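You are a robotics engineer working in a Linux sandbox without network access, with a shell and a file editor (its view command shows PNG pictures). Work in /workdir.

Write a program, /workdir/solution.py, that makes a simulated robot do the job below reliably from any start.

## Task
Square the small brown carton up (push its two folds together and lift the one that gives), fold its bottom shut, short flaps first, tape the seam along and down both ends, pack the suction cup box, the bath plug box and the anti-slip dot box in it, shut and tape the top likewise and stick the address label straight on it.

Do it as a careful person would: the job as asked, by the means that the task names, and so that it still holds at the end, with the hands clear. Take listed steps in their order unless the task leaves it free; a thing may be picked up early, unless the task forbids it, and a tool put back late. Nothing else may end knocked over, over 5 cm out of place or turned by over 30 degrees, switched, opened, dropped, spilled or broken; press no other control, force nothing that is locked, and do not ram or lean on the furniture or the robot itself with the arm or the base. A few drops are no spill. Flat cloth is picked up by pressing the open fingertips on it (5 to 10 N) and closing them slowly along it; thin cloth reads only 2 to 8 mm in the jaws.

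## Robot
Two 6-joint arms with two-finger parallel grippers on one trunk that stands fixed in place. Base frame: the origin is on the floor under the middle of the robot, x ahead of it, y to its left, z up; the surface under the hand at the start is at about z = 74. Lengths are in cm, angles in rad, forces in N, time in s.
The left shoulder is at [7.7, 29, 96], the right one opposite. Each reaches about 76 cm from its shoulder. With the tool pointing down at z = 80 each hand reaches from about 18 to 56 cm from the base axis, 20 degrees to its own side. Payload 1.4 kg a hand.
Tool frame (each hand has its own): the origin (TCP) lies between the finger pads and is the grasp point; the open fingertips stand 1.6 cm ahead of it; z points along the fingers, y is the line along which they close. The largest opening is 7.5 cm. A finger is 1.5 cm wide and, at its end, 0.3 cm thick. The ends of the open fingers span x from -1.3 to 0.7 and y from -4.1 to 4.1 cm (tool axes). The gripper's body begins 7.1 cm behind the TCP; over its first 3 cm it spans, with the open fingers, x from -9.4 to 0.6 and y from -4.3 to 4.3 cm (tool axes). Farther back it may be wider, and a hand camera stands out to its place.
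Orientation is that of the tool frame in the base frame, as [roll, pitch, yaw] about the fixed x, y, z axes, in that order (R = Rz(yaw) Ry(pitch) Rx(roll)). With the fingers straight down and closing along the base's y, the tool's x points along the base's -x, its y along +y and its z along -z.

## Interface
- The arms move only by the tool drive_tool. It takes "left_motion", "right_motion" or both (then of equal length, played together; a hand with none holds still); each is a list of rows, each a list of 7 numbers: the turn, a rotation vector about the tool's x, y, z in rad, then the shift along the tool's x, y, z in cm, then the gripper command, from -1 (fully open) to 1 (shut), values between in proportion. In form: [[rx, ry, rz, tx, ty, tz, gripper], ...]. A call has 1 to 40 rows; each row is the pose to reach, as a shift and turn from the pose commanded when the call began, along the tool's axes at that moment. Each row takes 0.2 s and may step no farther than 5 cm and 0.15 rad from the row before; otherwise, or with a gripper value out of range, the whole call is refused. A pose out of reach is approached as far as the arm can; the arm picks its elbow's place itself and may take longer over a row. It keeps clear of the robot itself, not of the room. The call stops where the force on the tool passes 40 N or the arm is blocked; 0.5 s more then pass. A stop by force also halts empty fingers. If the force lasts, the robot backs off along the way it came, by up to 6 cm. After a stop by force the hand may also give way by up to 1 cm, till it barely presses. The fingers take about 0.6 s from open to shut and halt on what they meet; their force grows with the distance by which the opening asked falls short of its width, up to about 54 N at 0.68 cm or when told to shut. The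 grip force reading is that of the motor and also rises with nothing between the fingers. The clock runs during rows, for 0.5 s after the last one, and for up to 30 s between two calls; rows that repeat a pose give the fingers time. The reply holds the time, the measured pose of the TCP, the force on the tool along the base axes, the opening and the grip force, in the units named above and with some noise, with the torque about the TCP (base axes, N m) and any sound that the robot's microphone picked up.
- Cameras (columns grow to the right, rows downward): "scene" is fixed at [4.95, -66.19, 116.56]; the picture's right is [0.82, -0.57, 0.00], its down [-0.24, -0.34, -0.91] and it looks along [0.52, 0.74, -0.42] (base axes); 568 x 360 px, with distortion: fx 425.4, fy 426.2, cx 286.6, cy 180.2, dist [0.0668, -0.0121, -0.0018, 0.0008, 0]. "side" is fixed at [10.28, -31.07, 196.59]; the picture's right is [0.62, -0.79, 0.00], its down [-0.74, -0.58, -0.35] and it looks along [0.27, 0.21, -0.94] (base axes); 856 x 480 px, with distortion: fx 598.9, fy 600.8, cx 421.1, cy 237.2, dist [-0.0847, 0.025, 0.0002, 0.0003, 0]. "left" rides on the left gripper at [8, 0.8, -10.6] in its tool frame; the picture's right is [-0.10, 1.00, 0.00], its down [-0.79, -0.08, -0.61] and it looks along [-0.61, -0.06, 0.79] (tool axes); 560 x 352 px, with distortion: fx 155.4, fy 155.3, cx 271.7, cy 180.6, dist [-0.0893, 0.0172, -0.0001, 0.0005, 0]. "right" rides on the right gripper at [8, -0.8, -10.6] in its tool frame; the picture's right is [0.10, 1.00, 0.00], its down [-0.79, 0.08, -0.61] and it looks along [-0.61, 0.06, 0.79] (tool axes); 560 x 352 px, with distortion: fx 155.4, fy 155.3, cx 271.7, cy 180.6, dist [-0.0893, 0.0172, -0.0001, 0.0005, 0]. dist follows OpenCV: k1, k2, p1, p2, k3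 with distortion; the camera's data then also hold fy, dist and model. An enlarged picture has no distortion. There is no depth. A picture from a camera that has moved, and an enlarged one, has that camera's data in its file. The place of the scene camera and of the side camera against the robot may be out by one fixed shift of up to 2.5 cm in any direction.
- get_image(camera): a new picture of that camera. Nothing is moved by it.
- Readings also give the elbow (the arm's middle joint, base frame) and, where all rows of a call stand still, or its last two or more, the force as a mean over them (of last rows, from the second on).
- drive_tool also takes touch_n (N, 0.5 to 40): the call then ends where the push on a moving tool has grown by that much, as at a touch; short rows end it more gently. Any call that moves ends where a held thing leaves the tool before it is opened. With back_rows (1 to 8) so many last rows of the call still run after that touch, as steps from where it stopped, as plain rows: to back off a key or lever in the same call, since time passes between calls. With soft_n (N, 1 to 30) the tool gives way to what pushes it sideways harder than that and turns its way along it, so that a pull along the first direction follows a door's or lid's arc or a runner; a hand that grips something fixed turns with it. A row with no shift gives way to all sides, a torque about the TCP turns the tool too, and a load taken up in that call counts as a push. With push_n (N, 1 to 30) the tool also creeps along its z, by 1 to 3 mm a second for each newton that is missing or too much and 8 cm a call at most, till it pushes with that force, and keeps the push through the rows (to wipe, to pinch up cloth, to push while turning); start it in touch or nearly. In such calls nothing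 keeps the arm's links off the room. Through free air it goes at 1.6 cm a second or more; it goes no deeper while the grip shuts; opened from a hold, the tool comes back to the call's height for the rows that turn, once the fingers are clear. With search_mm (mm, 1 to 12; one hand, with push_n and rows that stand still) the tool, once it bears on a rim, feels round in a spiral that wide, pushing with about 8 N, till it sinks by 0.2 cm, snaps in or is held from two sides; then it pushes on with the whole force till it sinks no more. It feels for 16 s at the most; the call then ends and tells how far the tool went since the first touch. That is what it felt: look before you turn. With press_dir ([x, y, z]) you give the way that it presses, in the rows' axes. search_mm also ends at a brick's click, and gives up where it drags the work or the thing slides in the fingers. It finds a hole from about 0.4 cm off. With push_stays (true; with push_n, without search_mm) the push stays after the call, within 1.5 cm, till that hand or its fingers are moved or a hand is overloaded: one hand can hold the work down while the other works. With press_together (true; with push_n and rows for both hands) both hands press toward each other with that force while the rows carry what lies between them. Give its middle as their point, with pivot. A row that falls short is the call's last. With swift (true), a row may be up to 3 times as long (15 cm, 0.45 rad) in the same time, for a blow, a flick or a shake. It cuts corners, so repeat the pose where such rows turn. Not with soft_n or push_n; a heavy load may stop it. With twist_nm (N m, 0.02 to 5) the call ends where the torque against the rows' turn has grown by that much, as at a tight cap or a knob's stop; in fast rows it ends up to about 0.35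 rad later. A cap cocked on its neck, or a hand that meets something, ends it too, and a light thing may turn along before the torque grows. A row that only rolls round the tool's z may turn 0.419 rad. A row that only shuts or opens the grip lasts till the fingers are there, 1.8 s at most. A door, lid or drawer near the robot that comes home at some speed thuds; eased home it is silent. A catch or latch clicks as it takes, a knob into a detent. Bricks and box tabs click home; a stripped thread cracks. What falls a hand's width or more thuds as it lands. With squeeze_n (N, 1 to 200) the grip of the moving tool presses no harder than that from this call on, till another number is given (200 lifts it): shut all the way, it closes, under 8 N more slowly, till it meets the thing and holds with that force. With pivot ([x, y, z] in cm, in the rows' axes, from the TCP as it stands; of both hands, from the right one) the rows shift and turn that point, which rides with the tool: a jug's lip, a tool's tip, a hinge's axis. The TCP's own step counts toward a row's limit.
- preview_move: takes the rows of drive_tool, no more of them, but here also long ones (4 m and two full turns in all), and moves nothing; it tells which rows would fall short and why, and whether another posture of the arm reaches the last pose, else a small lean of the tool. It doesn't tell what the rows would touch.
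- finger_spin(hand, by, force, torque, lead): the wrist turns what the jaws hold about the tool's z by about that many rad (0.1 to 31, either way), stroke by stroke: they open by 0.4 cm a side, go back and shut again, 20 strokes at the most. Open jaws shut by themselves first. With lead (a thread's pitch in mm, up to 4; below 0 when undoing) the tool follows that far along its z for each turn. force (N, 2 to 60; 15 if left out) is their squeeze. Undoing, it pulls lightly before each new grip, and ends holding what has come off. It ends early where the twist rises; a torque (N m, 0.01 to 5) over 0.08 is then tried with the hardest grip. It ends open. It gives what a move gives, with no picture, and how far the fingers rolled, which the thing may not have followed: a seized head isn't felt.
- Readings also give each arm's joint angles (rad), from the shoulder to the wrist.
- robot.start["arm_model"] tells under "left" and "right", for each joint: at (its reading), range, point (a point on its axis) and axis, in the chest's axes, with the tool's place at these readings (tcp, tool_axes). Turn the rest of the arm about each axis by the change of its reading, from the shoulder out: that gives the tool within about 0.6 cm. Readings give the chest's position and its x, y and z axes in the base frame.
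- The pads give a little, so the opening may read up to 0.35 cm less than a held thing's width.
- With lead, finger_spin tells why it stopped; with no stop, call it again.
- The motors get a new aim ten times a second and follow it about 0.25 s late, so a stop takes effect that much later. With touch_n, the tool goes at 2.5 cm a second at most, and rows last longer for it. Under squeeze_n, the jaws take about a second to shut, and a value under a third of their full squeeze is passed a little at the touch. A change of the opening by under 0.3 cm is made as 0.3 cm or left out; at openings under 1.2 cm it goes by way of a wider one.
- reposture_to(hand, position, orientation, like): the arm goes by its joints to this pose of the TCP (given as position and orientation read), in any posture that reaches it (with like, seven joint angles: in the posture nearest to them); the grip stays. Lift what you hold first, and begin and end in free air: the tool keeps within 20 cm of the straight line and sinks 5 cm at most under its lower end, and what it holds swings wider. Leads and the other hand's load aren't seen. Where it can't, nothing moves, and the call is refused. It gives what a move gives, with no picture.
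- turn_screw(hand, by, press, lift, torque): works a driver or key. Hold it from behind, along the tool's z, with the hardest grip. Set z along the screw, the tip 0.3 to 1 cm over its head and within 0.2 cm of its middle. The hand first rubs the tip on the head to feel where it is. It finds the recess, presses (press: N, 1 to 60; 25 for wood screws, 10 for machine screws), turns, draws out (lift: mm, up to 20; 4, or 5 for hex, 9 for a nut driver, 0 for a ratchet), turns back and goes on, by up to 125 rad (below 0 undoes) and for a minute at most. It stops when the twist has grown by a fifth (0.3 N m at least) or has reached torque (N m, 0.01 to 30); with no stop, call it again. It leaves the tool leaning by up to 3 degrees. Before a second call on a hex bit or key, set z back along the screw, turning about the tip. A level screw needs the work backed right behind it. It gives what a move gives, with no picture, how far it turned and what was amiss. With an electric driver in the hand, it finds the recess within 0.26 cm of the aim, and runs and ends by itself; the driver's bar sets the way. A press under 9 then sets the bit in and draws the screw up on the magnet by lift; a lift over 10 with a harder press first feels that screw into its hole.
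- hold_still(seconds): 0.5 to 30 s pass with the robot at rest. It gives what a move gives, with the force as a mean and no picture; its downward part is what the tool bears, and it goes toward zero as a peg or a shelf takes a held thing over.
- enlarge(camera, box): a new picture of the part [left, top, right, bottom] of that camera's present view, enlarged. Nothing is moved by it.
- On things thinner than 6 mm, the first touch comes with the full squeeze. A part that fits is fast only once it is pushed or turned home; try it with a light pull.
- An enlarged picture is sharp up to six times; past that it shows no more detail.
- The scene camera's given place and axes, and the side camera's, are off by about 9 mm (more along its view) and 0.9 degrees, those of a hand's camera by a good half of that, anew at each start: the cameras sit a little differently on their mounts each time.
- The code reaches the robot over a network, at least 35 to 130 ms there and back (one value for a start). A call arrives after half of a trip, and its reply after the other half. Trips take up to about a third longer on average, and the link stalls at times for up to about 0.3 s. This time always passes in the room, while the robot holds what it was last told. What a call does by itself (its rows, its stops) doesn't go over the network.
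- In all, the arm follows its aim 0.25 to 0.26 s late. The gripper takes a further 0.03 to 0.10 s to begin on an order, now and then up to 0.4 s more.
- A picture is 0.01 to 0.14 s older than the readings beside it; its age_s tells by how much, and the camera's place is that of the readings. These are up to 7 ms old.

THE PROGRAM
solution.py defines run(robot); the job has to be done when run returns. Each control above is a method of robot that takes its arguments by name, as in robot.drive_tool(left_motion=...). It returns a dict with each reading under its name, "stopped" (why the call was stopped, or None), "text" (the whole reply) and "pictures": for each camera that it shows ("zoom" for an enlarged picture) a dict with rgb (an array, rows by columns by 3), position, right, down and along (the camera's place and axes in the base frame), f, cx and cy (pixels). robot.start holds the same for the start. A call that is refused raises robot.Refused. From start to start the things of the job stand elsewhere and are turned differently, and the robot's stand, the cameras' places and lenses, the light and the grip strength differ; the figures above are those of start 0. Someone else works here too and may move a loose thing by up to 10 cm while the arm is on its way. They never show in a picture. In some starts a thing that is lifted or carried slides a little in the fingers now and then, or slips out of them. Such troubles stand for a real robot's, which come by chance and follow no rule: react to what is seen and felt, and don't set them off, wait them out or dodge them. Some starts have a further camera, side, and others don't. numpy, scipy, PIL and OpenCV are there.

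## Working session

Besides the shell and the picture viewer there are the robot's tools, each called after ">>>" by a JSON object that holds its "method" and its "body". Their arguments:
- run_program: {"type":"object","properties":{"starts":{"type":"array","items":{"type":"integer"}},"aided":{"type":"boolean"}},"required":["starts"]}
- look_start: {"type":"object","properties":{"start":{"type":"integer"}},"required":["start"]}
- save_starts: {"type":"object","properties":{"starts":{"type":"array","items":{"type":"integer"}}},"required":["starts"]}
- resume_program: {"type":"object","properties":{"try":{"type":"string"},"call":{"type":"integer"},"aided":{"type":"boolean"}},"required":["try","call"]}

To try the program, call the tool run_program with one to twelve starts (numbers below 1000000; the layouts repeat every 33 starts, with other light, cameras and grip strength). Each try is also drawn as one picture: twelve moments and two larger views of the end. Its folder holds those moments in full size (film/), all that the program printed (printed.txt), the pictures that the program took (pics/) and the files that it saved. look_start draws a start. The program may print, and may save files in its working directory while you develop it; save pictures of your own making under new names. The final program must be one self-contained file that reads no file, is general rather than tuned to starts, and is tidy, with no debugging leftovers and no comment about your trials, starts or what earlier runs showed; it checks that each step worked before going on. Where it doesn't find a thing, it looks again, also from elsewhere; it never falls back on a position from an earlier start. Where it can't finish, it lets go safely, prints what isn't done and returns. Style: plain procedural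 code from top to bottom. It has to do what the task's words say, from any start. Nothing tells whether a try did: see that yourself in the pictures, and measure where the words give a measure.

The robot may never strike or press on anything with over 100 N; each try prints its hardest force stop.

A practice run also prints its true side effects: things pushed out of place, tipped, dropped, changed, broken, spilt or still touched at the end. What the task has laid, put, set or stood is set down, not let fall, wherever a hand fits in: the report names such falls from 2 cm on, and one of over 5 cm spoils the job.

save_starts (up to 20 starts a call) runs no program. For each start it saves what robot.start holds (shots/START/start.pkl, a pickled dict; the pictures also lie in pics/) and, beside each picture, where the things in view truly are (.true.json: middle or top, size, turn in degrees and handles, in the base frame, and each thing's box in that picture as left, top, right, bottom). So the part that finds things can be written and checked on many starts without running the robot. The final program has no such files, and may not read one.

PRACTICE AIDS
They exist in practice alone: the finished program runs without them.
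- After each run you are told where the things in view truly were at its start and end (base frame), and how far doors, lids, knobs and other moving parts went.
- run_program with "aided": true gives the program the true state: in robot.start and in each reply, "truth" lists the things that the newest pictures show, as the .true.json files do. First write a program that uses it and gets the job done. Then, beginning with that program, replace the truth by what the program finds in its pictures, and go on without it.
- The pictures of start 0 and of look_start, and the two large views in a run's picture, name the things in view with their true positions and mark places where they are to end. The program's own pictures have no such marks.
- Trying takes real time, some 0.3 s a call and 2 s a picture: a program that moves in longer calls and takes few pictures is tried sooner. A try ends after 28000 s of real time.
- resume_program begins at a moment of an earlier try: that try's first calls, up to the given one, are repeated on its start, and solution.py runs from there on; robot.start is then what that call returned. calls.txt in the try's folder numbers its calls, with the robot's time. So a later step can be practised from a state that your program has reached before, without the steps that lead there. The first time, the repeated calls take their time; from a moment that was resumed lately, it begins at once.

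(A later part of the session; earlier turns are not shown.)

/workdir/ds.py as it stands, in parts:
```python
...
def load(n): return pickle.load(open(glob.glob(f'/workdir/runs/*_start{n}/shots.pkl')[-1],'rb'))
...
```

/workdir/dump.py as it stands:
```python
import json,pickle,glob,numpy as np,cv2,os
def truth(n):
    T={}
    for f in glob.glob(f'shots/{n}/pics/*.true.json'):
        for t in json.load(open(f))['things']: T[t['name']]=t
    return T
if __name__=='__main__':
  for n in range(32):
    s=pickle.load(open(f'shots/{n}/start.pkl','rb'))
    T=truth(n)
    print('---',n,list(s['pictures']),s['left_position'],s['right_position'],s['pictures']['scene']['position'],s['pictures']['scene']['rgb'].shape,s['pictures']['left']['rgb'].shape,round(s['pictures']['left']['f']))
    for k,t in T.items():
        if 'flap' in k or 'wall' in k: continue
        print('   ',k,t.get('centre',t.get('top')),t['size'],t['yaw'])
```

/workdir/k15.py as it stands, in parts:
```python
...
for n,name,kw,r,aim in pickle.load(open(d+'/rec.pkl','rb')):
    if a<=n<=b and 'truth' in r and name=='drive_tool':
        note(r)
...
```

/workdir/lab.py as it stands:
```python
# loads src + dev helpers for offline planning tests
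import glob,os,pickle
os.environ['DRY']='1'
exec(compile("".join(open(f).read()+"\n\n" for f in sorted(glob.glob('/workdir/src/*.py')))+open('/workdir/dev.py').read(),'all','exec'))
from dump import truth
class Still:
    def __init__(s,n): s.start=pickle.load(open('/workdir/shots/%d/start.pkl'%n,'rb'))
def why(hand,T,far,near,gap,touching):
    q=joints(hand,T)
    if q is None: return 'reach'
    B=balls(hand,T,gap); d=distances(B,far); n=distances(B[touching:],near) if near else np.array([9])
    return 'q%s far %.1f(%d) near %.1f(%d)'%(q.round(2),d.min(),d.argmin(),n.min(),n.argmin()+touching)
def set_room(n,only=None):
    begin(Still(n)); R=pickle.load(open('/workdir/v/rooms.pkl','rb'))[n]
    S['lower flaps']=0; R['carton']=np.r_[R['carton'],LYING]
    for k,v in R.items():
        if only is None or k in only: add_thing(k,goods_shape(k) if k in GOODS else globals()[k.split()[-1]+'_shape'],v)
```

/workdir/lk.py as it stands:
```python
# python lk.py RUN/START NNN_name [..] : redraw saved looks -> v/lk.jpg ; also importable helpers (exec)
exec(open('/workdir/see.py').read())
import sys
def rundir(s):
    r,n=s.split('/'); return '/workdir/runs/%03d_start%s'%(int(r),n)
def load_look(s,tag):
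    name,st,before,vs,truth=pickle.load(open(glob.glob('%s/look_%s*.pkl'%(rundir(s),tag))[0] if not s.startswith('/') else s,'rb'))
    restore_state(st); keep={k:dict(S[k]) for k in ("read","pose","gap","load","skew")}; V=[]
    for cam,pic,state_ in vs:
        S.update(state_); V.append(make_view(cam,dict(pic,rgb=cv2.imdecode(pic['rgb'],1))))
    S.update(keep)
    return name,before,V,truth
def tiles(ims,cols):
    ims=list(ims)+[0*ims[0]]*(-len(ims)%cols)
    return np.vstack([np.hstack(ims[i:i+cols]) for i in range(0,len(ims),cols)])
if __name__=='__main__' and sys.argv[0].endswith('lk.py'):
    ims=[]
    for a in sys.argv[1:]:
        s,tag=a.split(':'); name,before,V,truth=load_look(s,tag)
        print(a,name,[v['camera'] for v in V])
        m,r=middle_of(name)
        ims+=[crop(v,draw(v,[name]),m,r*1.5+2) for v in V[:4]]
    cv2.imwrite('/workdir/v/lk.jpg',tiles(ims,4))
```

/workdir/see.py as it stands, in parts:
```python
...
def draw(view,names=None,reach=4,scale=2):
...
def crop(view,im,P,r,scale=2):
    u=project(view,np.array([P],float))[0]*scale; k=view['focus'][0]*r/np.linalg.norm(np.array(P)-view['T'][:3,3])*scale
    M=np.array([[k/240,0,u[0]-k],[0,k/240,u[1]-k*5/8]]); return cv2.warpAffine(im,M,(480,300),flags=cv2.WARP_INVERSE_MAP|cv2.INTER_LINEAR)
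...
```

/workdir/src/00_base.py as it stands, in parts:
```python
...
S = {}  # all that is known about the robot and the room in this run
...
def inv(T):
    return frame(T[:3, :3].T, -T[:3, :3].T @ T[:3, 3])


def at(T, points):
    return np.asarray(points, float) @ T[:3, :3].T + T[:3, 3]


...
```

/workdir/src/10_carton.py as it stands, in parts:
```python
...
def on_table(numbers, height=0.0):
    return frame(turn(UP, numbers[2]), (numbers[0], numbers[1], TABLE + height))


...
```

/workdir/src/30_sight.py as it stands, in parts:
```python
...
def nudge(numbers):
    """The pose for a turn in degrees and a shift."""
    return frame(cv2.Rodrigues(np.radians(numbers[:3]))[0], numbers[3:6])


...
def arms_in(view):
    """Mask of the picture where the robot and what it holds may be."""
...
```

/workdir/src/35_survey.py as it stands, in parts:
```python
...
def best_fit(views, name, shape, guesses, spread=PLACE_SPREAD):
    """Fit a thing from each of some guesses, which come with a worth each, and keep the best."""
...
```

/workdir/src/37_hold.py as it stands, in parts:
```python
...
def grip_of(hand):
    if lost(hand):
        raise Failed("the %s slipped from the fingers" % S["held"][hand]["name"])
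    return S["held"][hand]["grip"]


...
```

```bash
cd /workdir && export OMP_NUM_THREADS=1; for d in runs/06[4-9]_* runs/070_*; do echo -n "$d: "; grep -A1 "see in hand.*ready" $d/log.txt | sed -E 's/ ck ready.*//; s/#[0-9]+ roll .* gun/gun/; s/ box.*//; s/#[0-9]+ see in hand//' | grep -v "^--" | tr -s ' ' | tr '\n' ' '; echo; done; python lk.py "70/146:250_in" 2>&1 | tail -1; python - <<'EOF'
exec(open('/workdir/lab.py').read())
for s in (135,139,142,145,146,147,148,149):
    n,old=pickle.load(open('/workdir/runs/070_start%d/ck_s1.pkl'%s,'rb'))
    print(s,list(old['cameras']),old['cameras']['left']['numbers'][6:].round(1),old['cameras']['right']['numbers'][6:].round(1))
EOF
```

```text
runs/064_start103:  [ 0. -0.4] [ 0.3 0.2 0. -0. ] s64 n118 d1.87 gun [0.4 0.2 0. ] 
runs/065_start103: 
runs/066_start105: 
runs/067_start132: 
runs/067_start135: 
runs/067_start139: 
runs/067_start142: 
runs/067_start145: 
runs/068_start132: 
runs/068_start135:  [ 0.1 -0.9] [0.7 0.2 0. 0. ] s63 n110 d2.65 gun [-0. 0.3 -0.1] 
runs/068_start139: 
runs/068_start142: 
runs/068_start145:  [-0.1 -1.1] [ 0.1 0.3 0. -0.4] s47 n79 d0.80 gun [0.3 0.1 0. ] 
runs/069_start132:  [ 0. -1.4] [0.5 0.2 0. 0.1] s67 n97 d1.46 gun [0.2 0.4 0.1] 
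runs/070_start135:  [ 0. -0.7] [0.5 0.3 0. 0.1] s64 n105 d2.70 gun [ 0. 0.4 -0.2] 
runs/070_start139:  [0.1 0.3] [ 0.6 0.2 0. -0.1] s63 n98 d2.47 gun [0.2 0.1 0.1] 
runs/070_start142:  [-0. 0.7] [ 0. 0.4 -0. -0.2] s66 n106 d2.21 gun [ 0.3 -0.2 0. ]  [ 0. -1.] [ 0.1 0.2 0. -0.1] s57 n93 d2.43 gun [ 0.3 0. -0.1] 
runs/070_start145:  [-0. -1.6] [ 0.1 0.3 0. -0.3] s54 n80 d0.74 gun [0.2 0.1 0. ]  [-0. -1.] [ 0.2 0.3 0. -0.2] s54 n71 d0.92 gun [ 0.3 0.2 -0. ] 
runs/070_start146:  [-0. 0.5] [ 0. 0.4 -0. 0.1] s19 n84 d2.84 gun [ 0.3 0.3 -1.9]  [-0. 0.5] [ 0. 0.2 0. -0.1] s14 n77 d3.18 gun [ 0.3 0.6 -2.2] 
runs/070_start147:  [ 0.1 -1.5] [ 0.1 0.5 0. -0.2] s65 n97 d2.27 gun [ 0.4 -0.1 0. ]  [ 0.1 -1.2] [ 0.3 0.5 0. -0.2] s60 n104 d1.99 gun [ 0.4 -0.1 -0. ]  [ 0.1 -1.4] [ 0.5 0.5 0. -0.2] s52 n114 d2.10 gun [ 0.4 -0.1 -0. ]  [ 0.1 -1.3] [ 0.5 0.5 0. -0.2] s54 n113 d2.21 gun [ 0.4 -0. 0.1] 
runs/070_start148:  [-0. -0.9] [ 0. 0.1 0. -0. ] s62 n76 d1.97 gun [ 0.1 0.2 -0.1] 
runs/070_start149:  [-0.1 -0. ] [0.1 0.1 0. 0.1] s51 n69 d0.67 gun [0.6 0.1 0. ]  [-0. 0.1] [0. 0.1 0. 0. ] s65 n68 d0.66 gun [0.6 0.1 0.1]  [-0. -2.9] [0.1 0.3 0. 0.1] s63 n67 d0.71 gun [0.6 0.1 0.1]  [-0. -0.] [0.1 0.1 0. 0. ] s61 n66 d0.66 gun [0.6 0.1 0. ] 
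TypeError: 'NoneType' object is not callable
135 ['scene', 'right', 'left', 'side'] [ 0.   0.1  0.2 -2.1 -0.8  0.8 -0.  -0.1 -0.1] [ 0.  -0.3 -0.3  2.2 -1.2 -2.7 -0.1  0.1  0. ]
139 ['scene', 'right', 'left', 'side'] [-0.2  0.2  0.3 -2.5  1.8  3.5  0.  -0.2 -0.1] [ 0.1 -0.  -0.1  0.9 -1.9  2.5  0.   0.  -0.1]
142 ['scene', 'right', 'left', 'side'] [-0.1 -0.1 -0.   3.2 -0.7 -0.8  0.   0.1  0. ] [ 0.2 -0.3  0.2  1.4 -1.8  2.  -0.  -0.2 -0.1]
145 ['scene', 'right', 'left', 'side'] [ 0.   0.3  0.3 -1.1 -0.7 -1.1  0.  -0.1 -0. ] [-0.  -0.1  0.3  1.5 -1.5 -0.7  0.  -0.1 -0. ]
146 ['scene', 'right', 'left', 'side'] [-0.   0.5 -0.3  2.1  0.3  3.   0.2  0.6  0. ] [-0.1  0.2  0.1 10.1  1.8 -2.1 -0.2 -0.7  0.2]
147 ['scene', 'right', 'left', 'side'] [ 0.3  0.1  0.5  2.2 -0.3 -0.6  0.   0.1  0.1] [-0.3 -0.1 -0.   0.5  0.9 -1.1 -0.  -0.2  0.1]
148 ['scene', 'right', 'left', 'side'] [-0.  -0.3 -0.  -1.   1.  -0.8  0.  -0.1  0.2] [-0.1 -0.1  0.   1.   1.4 -1.8 -0.1  0.   0. ]
149 ['scene', 'right', 'left', 'side'] [-0.   0.3  0.4  1.2  1.4  3.1 -0.1  0.1 -0. ] [-0.  -0.   0.1 -1.6  0.8  0.3  0.1 -0.1 -0. ]
```

```bash
cd /workdir && export OMP_NUM_THREADS=1; head -9 runs/070_start146/log.txt | cut -c1-150; cat > k16.py <<'EOF'
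exec(open('/workdir/lk.py').read())
name,before,V,truth=load_look(sys.argv[1],'*surv')
for c,d in S['cameras'].items(): print(c,d['numbers'].round(1),d['seat'].round(2),d.get('doubt',np.zeros(1)).round(2))
for k,t in S['things'].items(): print(k[:6],t['numbers'][:3].round(1),'s%.2f'%t.get('share',0),end='; ')
idx=[int(a) for a in sys.argv[2].split(',')] if len(sys.argv)>2 else [i for i,v in enumerate(V) if v['camera']=='right']
print(idx)
cv2.imwrite('/workdir/v/lk.jpg',tiles([cv2.resize(draw(V[i]),(640,402),interpolation=cv2.INTER_AREA) for i in idx],3))
EOF
python k16.py 70/146
```

```text
! ==== 0 find the things t0 ck s0 call 0
#23 see carton [ 40.9 -24. ] [  4.   2.  -0.  -0.  -0.   0. -90.] err [0.  0.2] [0 0 0 0 0 0] s94 n1366 d0.26
#23 see gun [ 55.6 -57.2] [-2.] err [0.  0.4] [0] s82 n899 d0.32
#23 see feeder [66.2  3.4] [-6.] err [0.  0.2] [0] s71 n918 d0.27
#23 see suction [42.8  3.1] [132.] err [0.2 0.2] [0] s70 n303 d0.26
#23 see bath pl [57.2  4.1] [120.] err [0.1 0.2] [0] s72 n267 d0.26
#23 see anti-sl [56.2 17.2] [134.] err [0.  0.3] [0] s86 n307 d0.27
! ==== 1 square the carton up t41 ck s1 call 23
! places 10 [42. -8. 46.] 2.0 [ 42. -10.  40.] 2.0
scene [ 0.4 -1.  -0.4  0.  -0.9  1.8] [0. 0. 0.] [0.13 0.24 0.15 0.44 0.25 0.29]
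right [-0.1 -0.1  0.1 -0.1 -0.  -0.  -0.1  0.2  0.1 10.1  1.8 -2.1 -0.2 -0.7  0.2] [ 0.2  -0.12 -0.44] [0.21 0.23 0.27 0.08 0.09 0.1  0.24 0.36 0.72 0.77 0.2  0.37 0.27 0.25 0.12]
left [-0.2 -0.1 -0.1  0.   0.  -0.  -0.   0.5 -0.3  2.1  0.3  3.   0.2  0.6  0. ] [-0.76 -0.32  0.48] [0.2  0.24 0.29 0.09 0.09 0.1  0.23 0.43 0.55 0.53 0.25 0.39 0.27 0.24 0.12]
side [ 0.2  0.2 -0.1 -1.4  0.6 -1.1] [0. 0. 0.] [0.19 0.22 0.21 0.56 0.52 0.23]
carton [ 40.9 -24.    4.2] s0.94; leafle [ 75.  -28.   -3.3] s0.17; table [ 57.1 -22.6  -4.7] s0.00; walls [ 57.1 -22.6  -4.7] s0.00; paper [ 61.2 -77.   -4.4] s0.92; gun [ 55.6 -57.2  -1.6] s0.82; feeder [66.2  3.4 -5.6] s0.71; suctio [ 42.8   3.1 131.7] s0.70; bath p [ 57.2   4.1 120.1] s0.72; anti-s [ 56.2  17.2 133.8] s0.86; roll [72.8 31.  -4.9] s0.90; other  [79.9 19.4 -9.2] s0.83; [1, 5, 9, 11, 12, 16, 17]
```

View /workdir/v/lk.jpg

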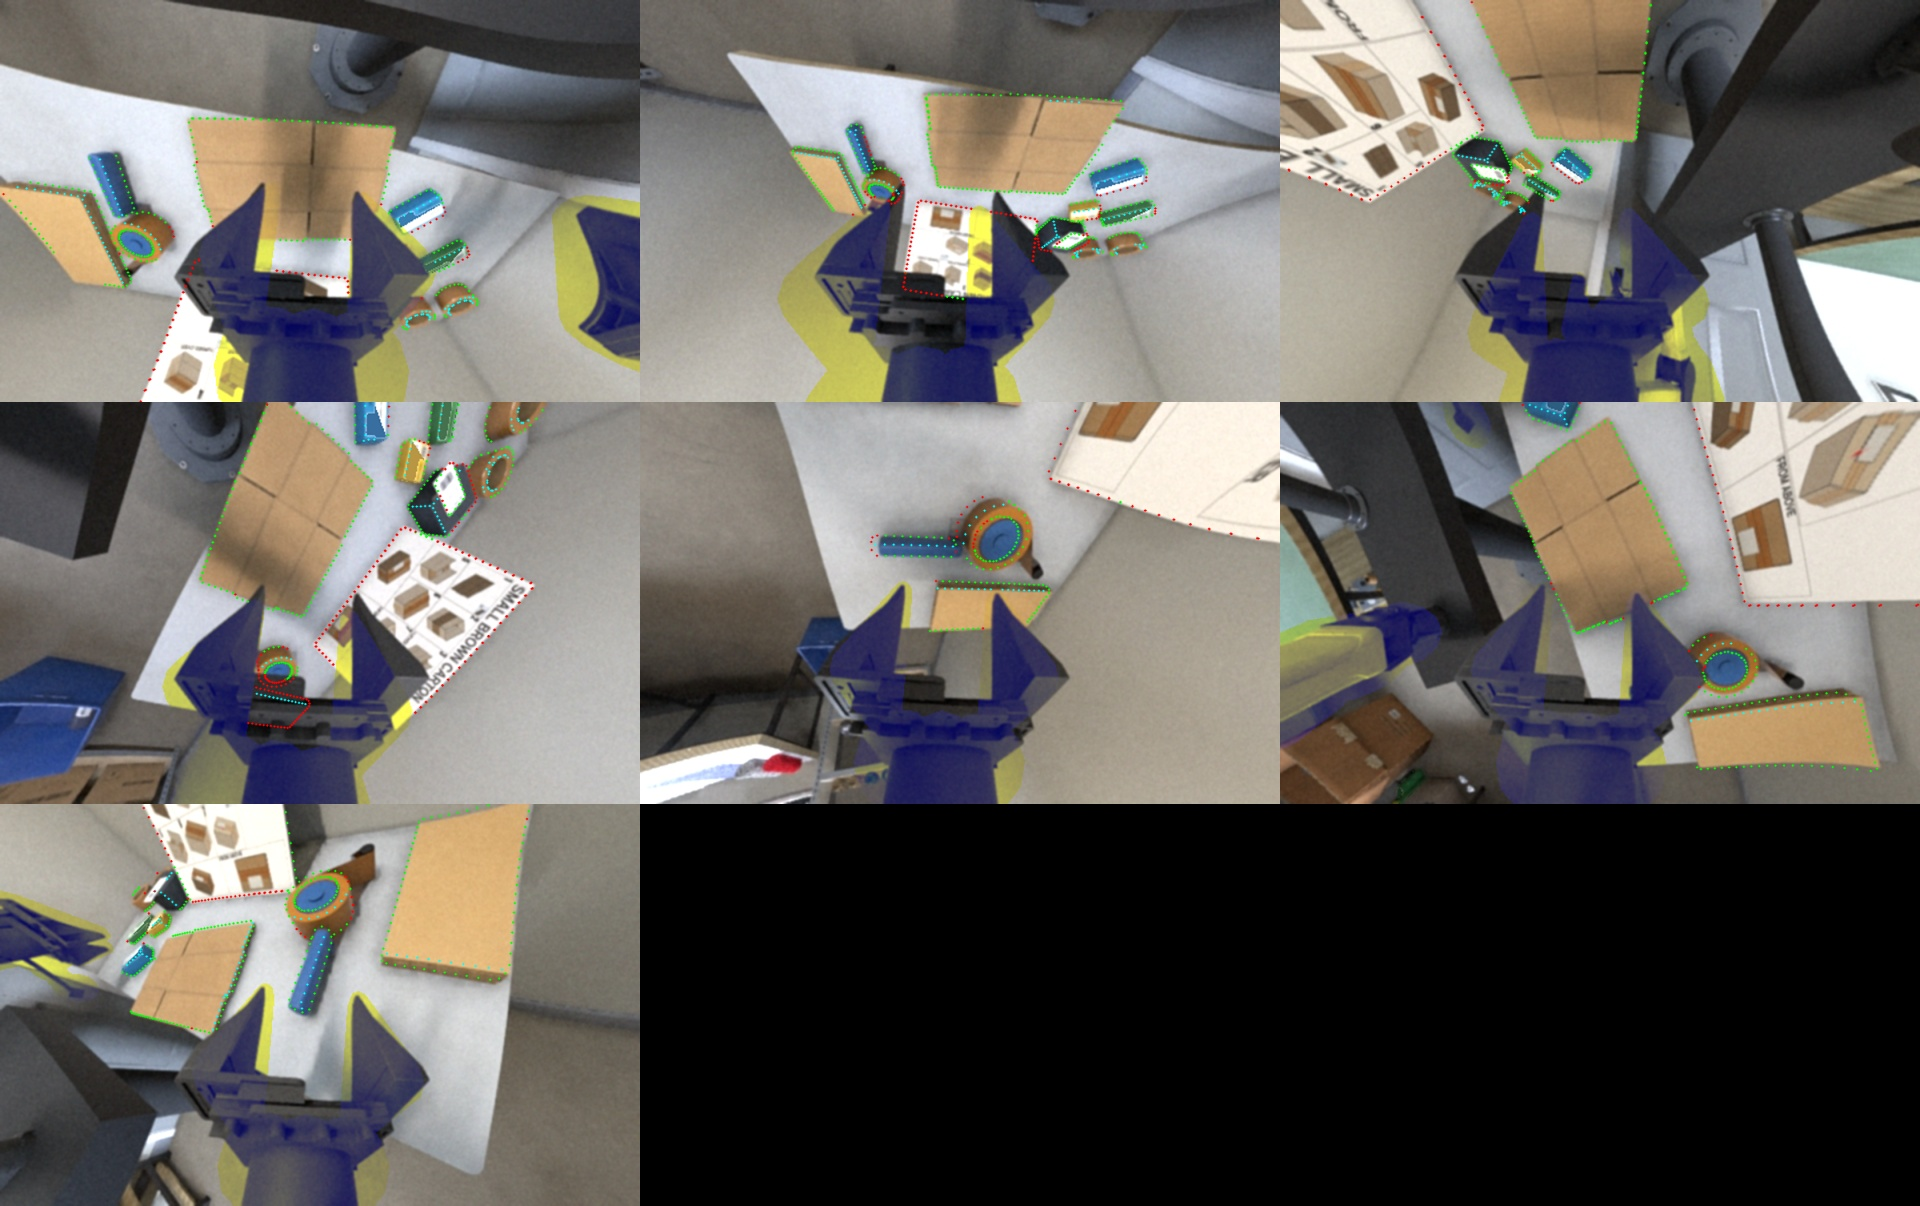

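```bash
cd /workdir && export OMP_NUM_THREADS=1; python - <<'EOF'
import glob,pickle
a=[(int(f.split('/')[-2]),'side' in pickle.load(open(f,'rb'))['pictures']) for f in glob.glob('/workdir/shots/*/start.pkl')]
print('no side',sorted(n for n,s in a if not s),'of',len(a))
EOF
cat > k17.py <<'EOF'
exec(open('/workdir/lk.py').read())
ims=[]
for s,tag in (('70/146','250_in'),('70/146','319_in'),('70/135','201_in'),('70/149','*_in')):
  for cams in (('scene','right','side'),('scene','side'),('scene',)):
    f=sorted(glob.glob('%s/look_%s*.pkl'%(rundir(s),tag)))[0]
    name,hand,V,truth=load_look(f,''); del S['things']['in hand']
    held=S['held'][hand]; load=S['load'].pop(hand)
    V=[dict(v,hidden=arms_in(v)) for v in V if v['camera'] in cams]
    T, parts = S["pose"][hand], [(inv(grip_of(hand)) @ inv(on_table(np.zeros(3))) @ P, half, kind) for P, half, kind in held["shape"](np.zeros(3))]
    guesses=[(0,np.r_[0,0,0,T[2,:3]*d]) for d in (0,-2,2)]
    t=best_fit(V, "in hand", lambda numbers: [(T @ nudge(numbers) @ P, half, kind) for P, half, kind in parts], guesses, (0.7, 4, 0.7, 0.7, 0.05 if hand in cams else .5, 0.7))
    c=at(T@nudge(t['numbers'])@inv(held['grip']),(-3.6,-.75,2.9))
    print(s,cams,t['numbers'].round(1),'s%.2f n%d'%(t['share'],t['count']),'err',(S['B'][:3,:3].T@(truth['blue tape gun']['centre']-c)).round(1))
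    if s=='70/146' and len(cams)>1 and tag[0]=='2': ims+=[crop(v,draw(v,['in hand','carton']),c,20) for v in V]
cv2.imwrite('/workdir/v/lk.jpg',tiles(ims,3))
EOF
python k17.py
```

```text
no side [] of 32
70/146 ('scene', 'right', 'side') [-0.1  0.1  0.4  1.8  0.   0.3] s0.48 n97 err [0.2 0.2 0.1]
70/146 ('scene', 'side') [-0.   0.1  0.   2.   0.2  0.3] s0.59 n61 err [0.1 0.2 0.2]
70/146 ('scene',) [-0.  -0.3  0.   2.   0.1  0.4] s0.51 n45 err [0.1 0.3 0.2]
70/146 ('scene', 'right', 'side') [-0.   1.3  0.2  2.3 -0.1  0.2] s0.56 n98 err [0.2 0.2 0. ]
70/146 ('scene', 'side') [-0.   1.1  0.   2.4 -0.   0.2] s0.60 n60 err [0.1 0.2 0.1]
70/146 ('scene',) [-0.   0.2  0.   2.4 -0.1  0.3] s0.60 n53 err [0.2 0.4 0.1]
70/135 ('scene', 'right', 'side') [ 0.  -0.9  0.5  0.3  0.   0. ] s0.63 n106 err [ 0.2  0.2 -0.1]
70/135 ('scene', 'side') [ 0.   1.2  0.1  0.4  0.3 -0.3] s0.72 n54 err [-0.  -0.3 -0. ]
70/135 ('scene',) [-0.   1.  -0.   0.5  0.2  0.4] s0.92 n38 err [0.1 0.3 0.2]
70/149 ('scene', 'right', 'side') [-0.   0.   0.1  0.   0.   0. ] s0.51 n69 err [ 0.8 -0.   0.1]
70/149 ('scene', 'side') [-0.2 -0.   0.2  0.1  0.5  0. ] s0.62 n32 err [ 0.3 -0.   0.1]
70/149 ('scene',) [0.  0.6 0.1 2.  0.5 0.1] s0.71 n14 err [ 0.3 -0.3  2. ]
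```

View /workdir/v/lk.jpg

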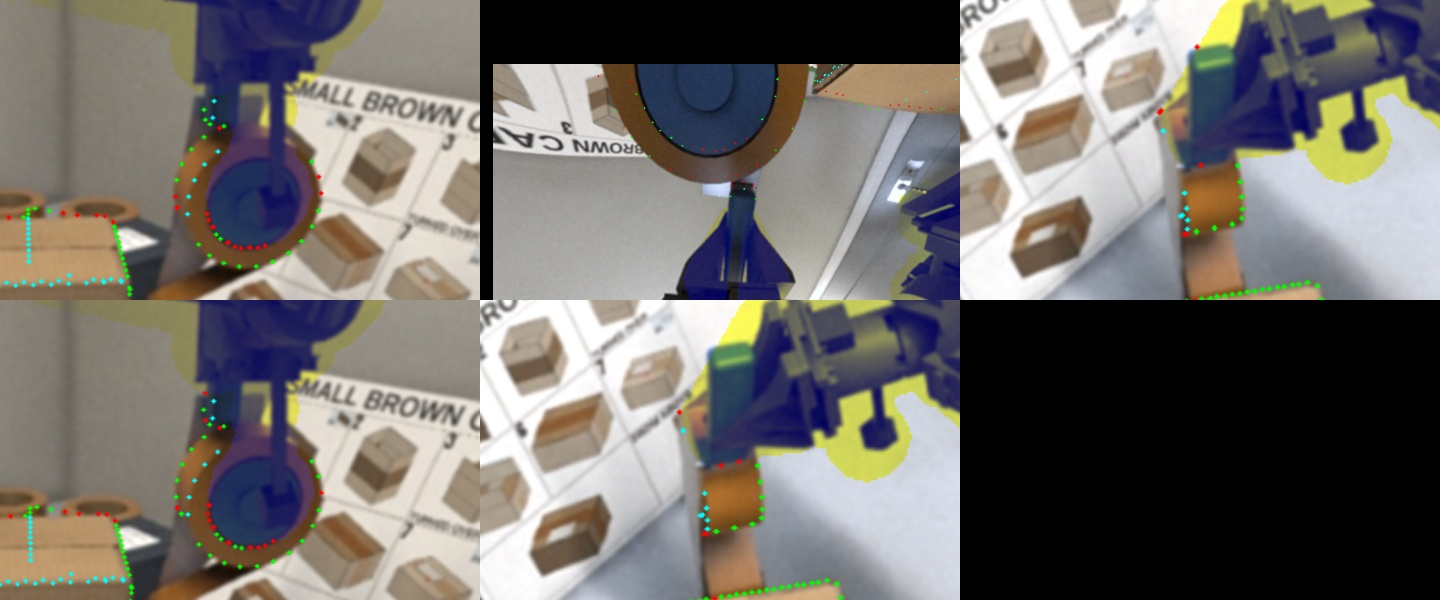

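```bash
cd /workdir && export OMP_NUM_THREADS=1; awk '/==== 11 /,0' runs/070_start149/log.txt | sed -E 's/ gun \[[^]]*\]//; s/drive_tool //' | tr -s ' ' | cut -c1-150 | awk '/FAILED/{n++} n<1 || /FAILED|see carton|shows|====|snap/' | head -80; echo; awk '/==== 11 /,0' runs/070_start147/log.txt | grep -E "FAILED|see carton|shows|====|snap" | tr -s ' ' | cut -c1-150
```

```text
! ==== 11 tape the top t844 ck s11 call 472
#480 t863 gripped R p[ 41.8 -59.5 76.4] e[-0.1 0.1 -0. ] a0.5 F[-1 0 2] g2.2
! straddle (8, 30, 1) 1.20
 straddle at [ 9. 0.15 -0.08]
#490 see carton [ 42.5 -10.3] [53. 92. 95. 86. 89. 88. -0.] err [ 0.2 -0.3] [ 0 1 6 -4 -1 -2] s83 n150 d0.08 [73, 70, 65]
#494 see in hand [-0. 0.1] [0. 0.1 0. 0. ] s65 n68 d0.66 ck ready90 call 494
#495 roll [-13.5 -5. 0. 0. 0. ] -> [-13.1 0.2 -5.1] 1
 #496 heard: rip
#496 roll [-12.5 -4.9 0. 7. 0. ] -> [-12.1 -0.1 -4.9] 1
 #497 heard: rip
#497 roll [-12.5 -1.5 0. 3. 0. ] -> [-12.5 0.2 -1.8] 0
#498 roll [-12.5 -0.3 0. 2.5 0. ] -> [-12.5 0.2 -0.6] 0
#499 roll [-12.5 -0.3 0. 2.5 1. ] -> [-12.2 -0.2 0.3] 0
#500 roll [-12.5 -0.3 0. 2.5 2. ] -> [-11.7 -0.4 0.8] 1
 #501 heard: rip, rip
#501 roll [-3. 1.2 0. 2. -7. ] -> [-1. 0.1 1.1] 3
 #506 heard: rip, rip, rip
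#506 roll [ 8. 1.2 -48. 0. -7. ] -> [7.4 0.3 1.2] -49
 #507 heard: rip
#507 roll [ 11.5 1.2 -48. 0. -4. ] -> [10.8 0.2 1.3] -49
#508 roll [ 12. 1.2 -48. 0. -4. ] -> [11.4 0.1 1.2] -49
#509 roll [ 12. 1.2 -48. 1. -4. ] -> [13.8 -0.5 -0.2] -44
 #511 heard: rip
#511 roll [ 12.5 -2. -48. -6. -1. ] -> [12.4 0.1 -2.1] -48
 #512 heard: rip
#512 roll [ 12.5 -5. -48. -6. 0. ] -> [12.4 -0.1 -4.7] -48
 #513 heard: snap, rip
#513 roll [ 12.5 -5. -48. -6. -2. ] -> [12.5 0.5 -5.8] -48
#515 roll [ 13. -5. -48. 0. 0.] -> [13.7 -0.5 -5. ] -47
#516 roll [ 19.5 -5. -18. 0. 0. ] -> [19.4 0.4 -5.5] -18
 #517 heard: snap
#517 roll [ 19.5 6. -10. 0. 0. ] -> [19.7 -0.1 6.2] -10
#525 see carton [ 42.4 -10.2] [53. 92. 95. 87. 90. 86. -0.] err [ 0.1 -0.3] [ 0 0 5 -3 0 -4] s90 n181 d0.08 [80, 73, 75, 78]
!! FAILED tape the top the tape does not hold the seam
#533 see carton [ 42.4 -10.2] [53. 92. 96. 92. 90. 84. -0.] err [ 0.1 -0.3] [ 0 0 5 2 0 -6] s91 n249 d0.08 [84, 58, 59, 53, 57, 68, 72, 79, 84, 35]
#550 see carton [ 42.5 -10.5] [53. 93. 92. 86. 90. 87. -0.] err [ 0.2 -0.4] [ 0 1 2 -4 0 -3] s77 n148 d0.10 [67, 60, 61]
 #572 heard: snap, rip
 #576 heard: snap
#584 see carton [ 42.4 -10.4] [53. 92. 92. 87. 90. 86. -0.] err [ 0. -0.3] [ 0 0 1 -3 0 -4] s91 n180 d0.08 [82, 74, 76, 80]
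!! FAILED tape the top the tape does not hold the seam
#592 see carton [ 42.4 -10.4] [53. 92. 94. 90. 90. 85. -0.] err [ 0. -0.3] [ 0 1 4 -1 0 -5] s94 n248 d0.08 [86, 53, 60, 55, 63, 69, 73, 79, 85, 34]
#609 see carton [ 42.7 -10.6] [54. 93. 93. 88. 90. 88. -0.] err [ 0.2 -0.4] [ 0 1 3 -3 0 -2] s71 n150 d0.10 [62, 58, 55]
 #635 heard: snap
#643 see carton [ 42.6 -10.4] [53. 92. 93. 86. 91. 86. -0.] err [ 0.1 -0.3] [ 0 1 3 -5 1 -4] s90 n178 d0.08 [81, 72, 75, 79]
 shows tape [0.3 0.73 0.55]
! ==== 12 put the tape gun back t1210 ck s12 call 643
! ==== 13 take the label t1237 ck s13 call 662
 shows white [0.15 0.14]
! ==== 14 stick the label on t1258 ck s14 call 679
 shows white [1. 1. 1.]
! ==== 15 take the hands clear t1315 ck s15 call 713

! ==== 11 tape the top t927 ck s11 call 478
#497 see carton [ 41.9 -10.7] [39. 93. 92. 92. 86. 88. -0.] err [-0. -0.3] [ 0 1 2 1 -5 -2] s79 n155 d0.10 [69, 72, 68]
 #518 drive_tool heard: rip, snap, rip
 #522 drive_tool heard: snap
#530 see carton [ 41.9 -10.8] [40. 93. 91. 89. 86. 88. 0.] err [-0. -0.4] [ 0 1 1 -1 -4 -2] s89 n198 d0.09 [80, 71, 78, 76]
!! FAILED tape the top the tape does not hold the seam
#538 see carton [ 41.9 -10.7] [39. 93. 91. 86. 86. 88. 0.] err [-0. -0.2] [ 0 1 1 -4 -4 -2] s86 n248 d0.09 [79, 59, 57, 60, 58, 66, 61, 73, 79, 45]
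#556 see carton [ 41.6 -11. ] [41. 93. 91. 88. 86. 88. 0.] err [-0.1 -0.3] [ 0 1 0 -3 -4 -2] s79 n159 d0.11 [69, 58, 61]
 #578 drive_tool heard: snap, rip
 #582 drive_tool heard: snap
#591 see carton [ 41.6 -11. ] [41. 93. 90. 89. 86. 88. 0.] err [-0.1 -0.3] [ 0 1 0 -1 -4 -2] s91 n183 d0.09 [81, 68, 78, 79]
!! FAILED tape the top the tape does not hold the seam
#599 see carton [ 41.6 -11. ] [41. 93. 91. 88. 86. 88. 0.] err [-0.1 -0.2] [-1 2 1 -2 -4 -2] s85 n248 d0.10 [79, 56, 55, 58, 56, 65, 61, 72, 78, 45]
#618 see carton [ 41.5 -11.4] [43. 93. 91. 86. 86. 88. 0.] err [-0.1 -0.3] [ 0 1 1 -4 -4 -2] s80 n162 d0.11 [70, 59, 61]
 #643 drive_tool heard: snap
#652 see carton [ 41.5 -11.4] [43. 93. 90. 89. 86. 88. 0.] err [-0.1 -0.3] [ 0 1 0 -1 -4 -2] s90 n173 d0.10 [80, 67, 75, 76]
 shows tape [1. 0.89 0.23]
! ==== 12 put the tape gun back t1289 ck s12 call 652
! ==== 13 take the label t1317 ck s13 call 671
 shows white [0. 0.01 0.07]
! ==== 14 stick the label on t1333 ck s14 call 685
#689 see carton [ 41.5 -11.4] [43. 93. 90. 78. 86. 88. 0.] err [-0.1 -0.3] [ 0 1 0 -12 -4 -2] s86 n145 d0.12
 shows white [1. 1.]
! ==== 15 take the hands clear t1388 ck s15 call 717
```

```bash
cd /workdir && wc -l src/*.py && cp -r src old/src_ctx13 && cat src/40_fold.py
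```

```text
   324 src/00_base.py
   122 src/10_carton.py
   201 src/20_clear.py
   317 src/30_sight.py
   216 src/35_survey.py
   148 src/37_hold.py
   174 src/38_square.py
   145 src/40_fold.py
   196 src/50_turn.py
   230 src/60_tape.py
    98 src/65_pack.py
   124 src/70_label.py
   132 src/80_job.py
     4 src/99_main.py
  2431 total
# ---------------------------------------------------------------- folding the flaps


def on_flap(C, theta, side, angle, along=0.0, off=0.3):
    """A point on a flap's outer face and the way to push it shut."""
    hinge, axis, out, normal, _ = flap(side, theta, angle)
    radius = np.interp(angle, (40, 90, 130), (6.2, 5.0, 5.9))
    return at(C, hinge + out * radius + normal * off + axis * along), -C[:3, :3] @ normal


def sides_for(C, theta, sides):
    """Which hand takes which of two opposite flaps."""
    return dict(zip(HANDS, sorted(sides, key=lambda side: -at(C, wall(side, theta)[0]) @ vec(0.2, 1, 0))))


def push_flaps(robot, pose, angles, force):
    """Fold two flaps toward each other; `pose` gives a hand's pose, its touching point and the way to push at an angle."""
    forces = dict.fromkeys(HANDS, force)
    for angle in angles:
        for _ in range(3):
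            wanted = {hand: pose(hand, angle) for hand in HANDS}
            share = np.interp(angle, (0, 30, 90), (0, 0.7, 1))
            move_both(robot, *[[bearing(hand, T, way * forces[hand] * share, point)] for hand, (T, point, way) in wanted.items()], cm=1.2)
            lags = {hand: (at(T, point) - at(S["pose"][hand], point)) @ way for hand, (T, point, way) in wanted.items()}
            forces = {hand: float(np.clip(forces[hand] + 2.0 * lags[hand], 2.0, 16.0)) for hand in HANDS}
            flap_state(robot, angle, lags, forces)  #DEV
            if sum(lags.values()) < 1.6:
                break


def short_flap_pose(C, theta, side, hold, angle, off=0.3):
    """The open hand folds a short flap with its inner finger; the outer one ends outside the wall."""
    along, sign, splay, lean_high, lean_low = hold
    point, way = on_flap(C, theta, side, angle, along, off)
    _, axis, normal, _, _ = wall(side, theta)
    axis, normal = C[:3, :3] @ axis, C[:3, :3] @ normal
    lean = np.interp(angle, (45, 120), (lean_high, lean_low))
    z = -UP * cos(lean) - sign * axis * sin(lean) - normal * sin(splay)
    T = tool(point, z, cross(normal, z) * np.sign(cross(normal, z) @ axis) * sign)
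    finger = vec(0, -3.9 * np.sign(T[:3, 1] @ normal), 1.6)
    return tip_at(point, T[:3, :3], finger), finger, way


def plan_short_flaps(C, theta):
    """The hold of each hand with the most room to spare, and that room."""
    who, far, best = sides_for(C, theta, (LEFT, RIGHT)), fixtures(), (-9.0, None)
    angles = (0, 45, 90, 130)
    near = [packed(carton_blocks(C, theta, (0, 0, a, a))) for a in angles]
    for along in (-3.5, 3.5):
        found = {}
        for hand, side in who.items():
            options = []
            for sign in (1, -1):
                for splay in (0, 12):
                    def spare(lean, keys):
                        return min(margin(hand, short_flap_pose(C, theta, side, (along, sign, splay, lean, lean), angles[k], 2.5 if k == 0 else 0.8)[0],
                                          far, near[k], 7.5, FINGERS) for k in keys)
                    high = max((min(spare(lean, (0, 1)), 1.5) - abs(lean) / 100, lean) for lean in range(-40, 41, 10))
                    low = max((min(spare(lean, (2, 3)), 1.5) - abs(lean) / 100, lean) for lean in range(-20, 21, 5))
                    options.append((min(high[0], low[0]) - splay / 100, (along, sign, splay, high[1], low[1])))
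            found[hand] = max(options)
        worth = min(worth for worth, _ in found.values())
        if worth > best[0]:
            best = worth, {hand: hold for hand, (_, hold) in found.items()}
    return best


def fold_short_flaps(robot):
    """Fold both short flaps in and squeeze each against its wall, so that they stay down."""
    who = sides_for(*carton(), (LEFT, RIGHT))
    worth, holds = plan_short_flaps(*carton())
    log("! short", float(worth), *holds.values())  #DEV

    def pose(hand, angle, off=0.3):
        return short_flap_pose(*carton(), who[hand], holds[hand], angle, off)

    travel_both(robot, {hand: pose(hand, 0, 2.5)[0] for hand in HANDS}, dict.fromkeys(HANDS, OPEN))
    confirm(robot, "carton")
    push_flaps(robot, pose, (15, 30, 45, 60, 75, 90, 110, 130), 6.0)
    pressed = {hand: bearing(hand, pose(hand, 130)[0], -UP * 3) for hand in HANDS}
    drive(robot, {hand: line(S["aim"][hand], pressed[hand], least=8) for hand in HANDS}, dict.fromkeys(HANDS, gap_command(2.3 if S["lower flaps"] else 1.7)), squeeze_n=30)
    wait(robot, 4)
    carton_state(robot, "pinched"); state(robot)  #DEV
    drive(robot, {hand: [pose(hand, 130)[0]] * 3 for hand in HANDS}, dict.fromkeys(HANDS, OPEN), squeeze_n=200)
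    move_both(robot, *[[pose(hand, angle)[0] for angle in (110, 90, 70, 50)] for hand in HANDS], cm=1.5)
    numbers_of("carton")[SHORT_FLAPS] = 92
    look(robot, "carton", [carton_but(SHORT_FLAPS, angles) for angles in ((20, 20), (92, 20), (20, 92))])
    if numbers_of("carton")[SHORT_FLAPS].min() < 65:
        raise Failed("the short flaps do not stay down")


def palm_pose(C, theta, side, hold, angle, off=0.3):
    """The open hand leans away from a flap: its upper fingertip folds the flap, its lower one comes to rest on the wall."""
    sign, splay, lean = hold
    point, way = on_flap(C, theta, side, angle, 0, off)
    axis, normal = (C[:3, :3] @ v for v in wall(side, theta)[1:3])
    y = sign * (normal * cos(splay) - UP * sin(splay))
    z = -(UP * cos(splay) + normal * sin(splay)) * cos(lean) + axis * sin(lean)
    finger = vec(0, -sign * (palm_gap(splay) + 0.3) / 2, 1.6)
    return tool(point, z, cross(y, z), finger), finger, way


def palm_gap(splay):
    return min(7.5, 4.9 / cos(splay) - 0.3)


def plan_long_flaps(C, theta):
    """The hold of each hand with the most room to spare, and that room."""
    who, far, found = sides_for(C, theta, (FAR, NEAR)), fixtures(), {}
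    stages = [(angle, off, packed(carton_blocks(C, theta, (angle, angle, 90, 90)))) for angle, off in ((0, 2.8), (45, 0.3), (90, 0))]
    for hand, side in who.items():
        options = []
        for hold in product((1, -1), (30, 35, 40, 45, 50), range(-60, 61, 10)):
            spare = min(margin(hand, palm_pose(C, theta, side, hold, angle, off)[0], far, near, palm_gap(hold[1])) for angle, off, near in stages)
            if spare > -1:
                T, finger, _ = palm_pose(C, theta, side, hold, 90)
                spare = min(spare, margin(hand, bearing(hand, T, -UP * 10, finger), far, None, 7.5) - 0.5)
            options.append((min(spare, 1.5) - abs(hold[2]) / 150 + (hold[1] - 50) / 30, hold))
        found[hand] = max(options)
    return min(worth for worth, _ in found.values()), {hand: hold for hand, (_, hold) in found.items()}


def fold_long_flaps(robot):
    """Crease both long flaps shut; they spring half open again. A hand whose flap is creased already backs the carton up."""
    who = sides_for(*carton(), (FAR, NEAR))
    worth, holds = plan_long_flaps(*carton())
    log("! long", float(worth), *holds.values())  #DEV

    def pose(hand, angle, off=0.3):
        return palm_pose(*carton(), who[hand], holds[hand], angle, off)

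    def pushing(hand, angle):
        T, finger, way = pose(hand, angle)
        return (T, finger, way) if numbers_of("carton")[FLAPS][who[hand]] < 33 else (pose(hand, 92)[0], finger, way * vec(1, 1, 0) - UP)

    travel_both(robot, {hand: pose(hand, 0, 2.8)[0] for hand in HANDS}, {hand: gap_command(palm_gap(holds[hand][1])) for hand in HANDS})
    confirm(robot, "carton")
    push_flaps(robot, pushing, (10, 22, 35, 48, 60, 72, 84, 94, 96), 7.0)
    wait(robot, 3)
    carton_state(robot, "pressed")  #DEV
    move_both(robot, *[[pose(hand, *step)[0] for step in ((90, 0.3), (65, 0.6), (35, 1), (0, 1))] for hand in HANDS], cm=1.0)
    numbers_of("carton")[LONG_FLAPS] = 50
    look(robot, "carton", [carton_but(LONG_FLAPS, angles) for angles in ((45, 10), (10, 45))])
    if numbers_of("carton")[LONG_FLAPS].min() < 33:
        raise Failed("the long flaps do not stay half shut")
```

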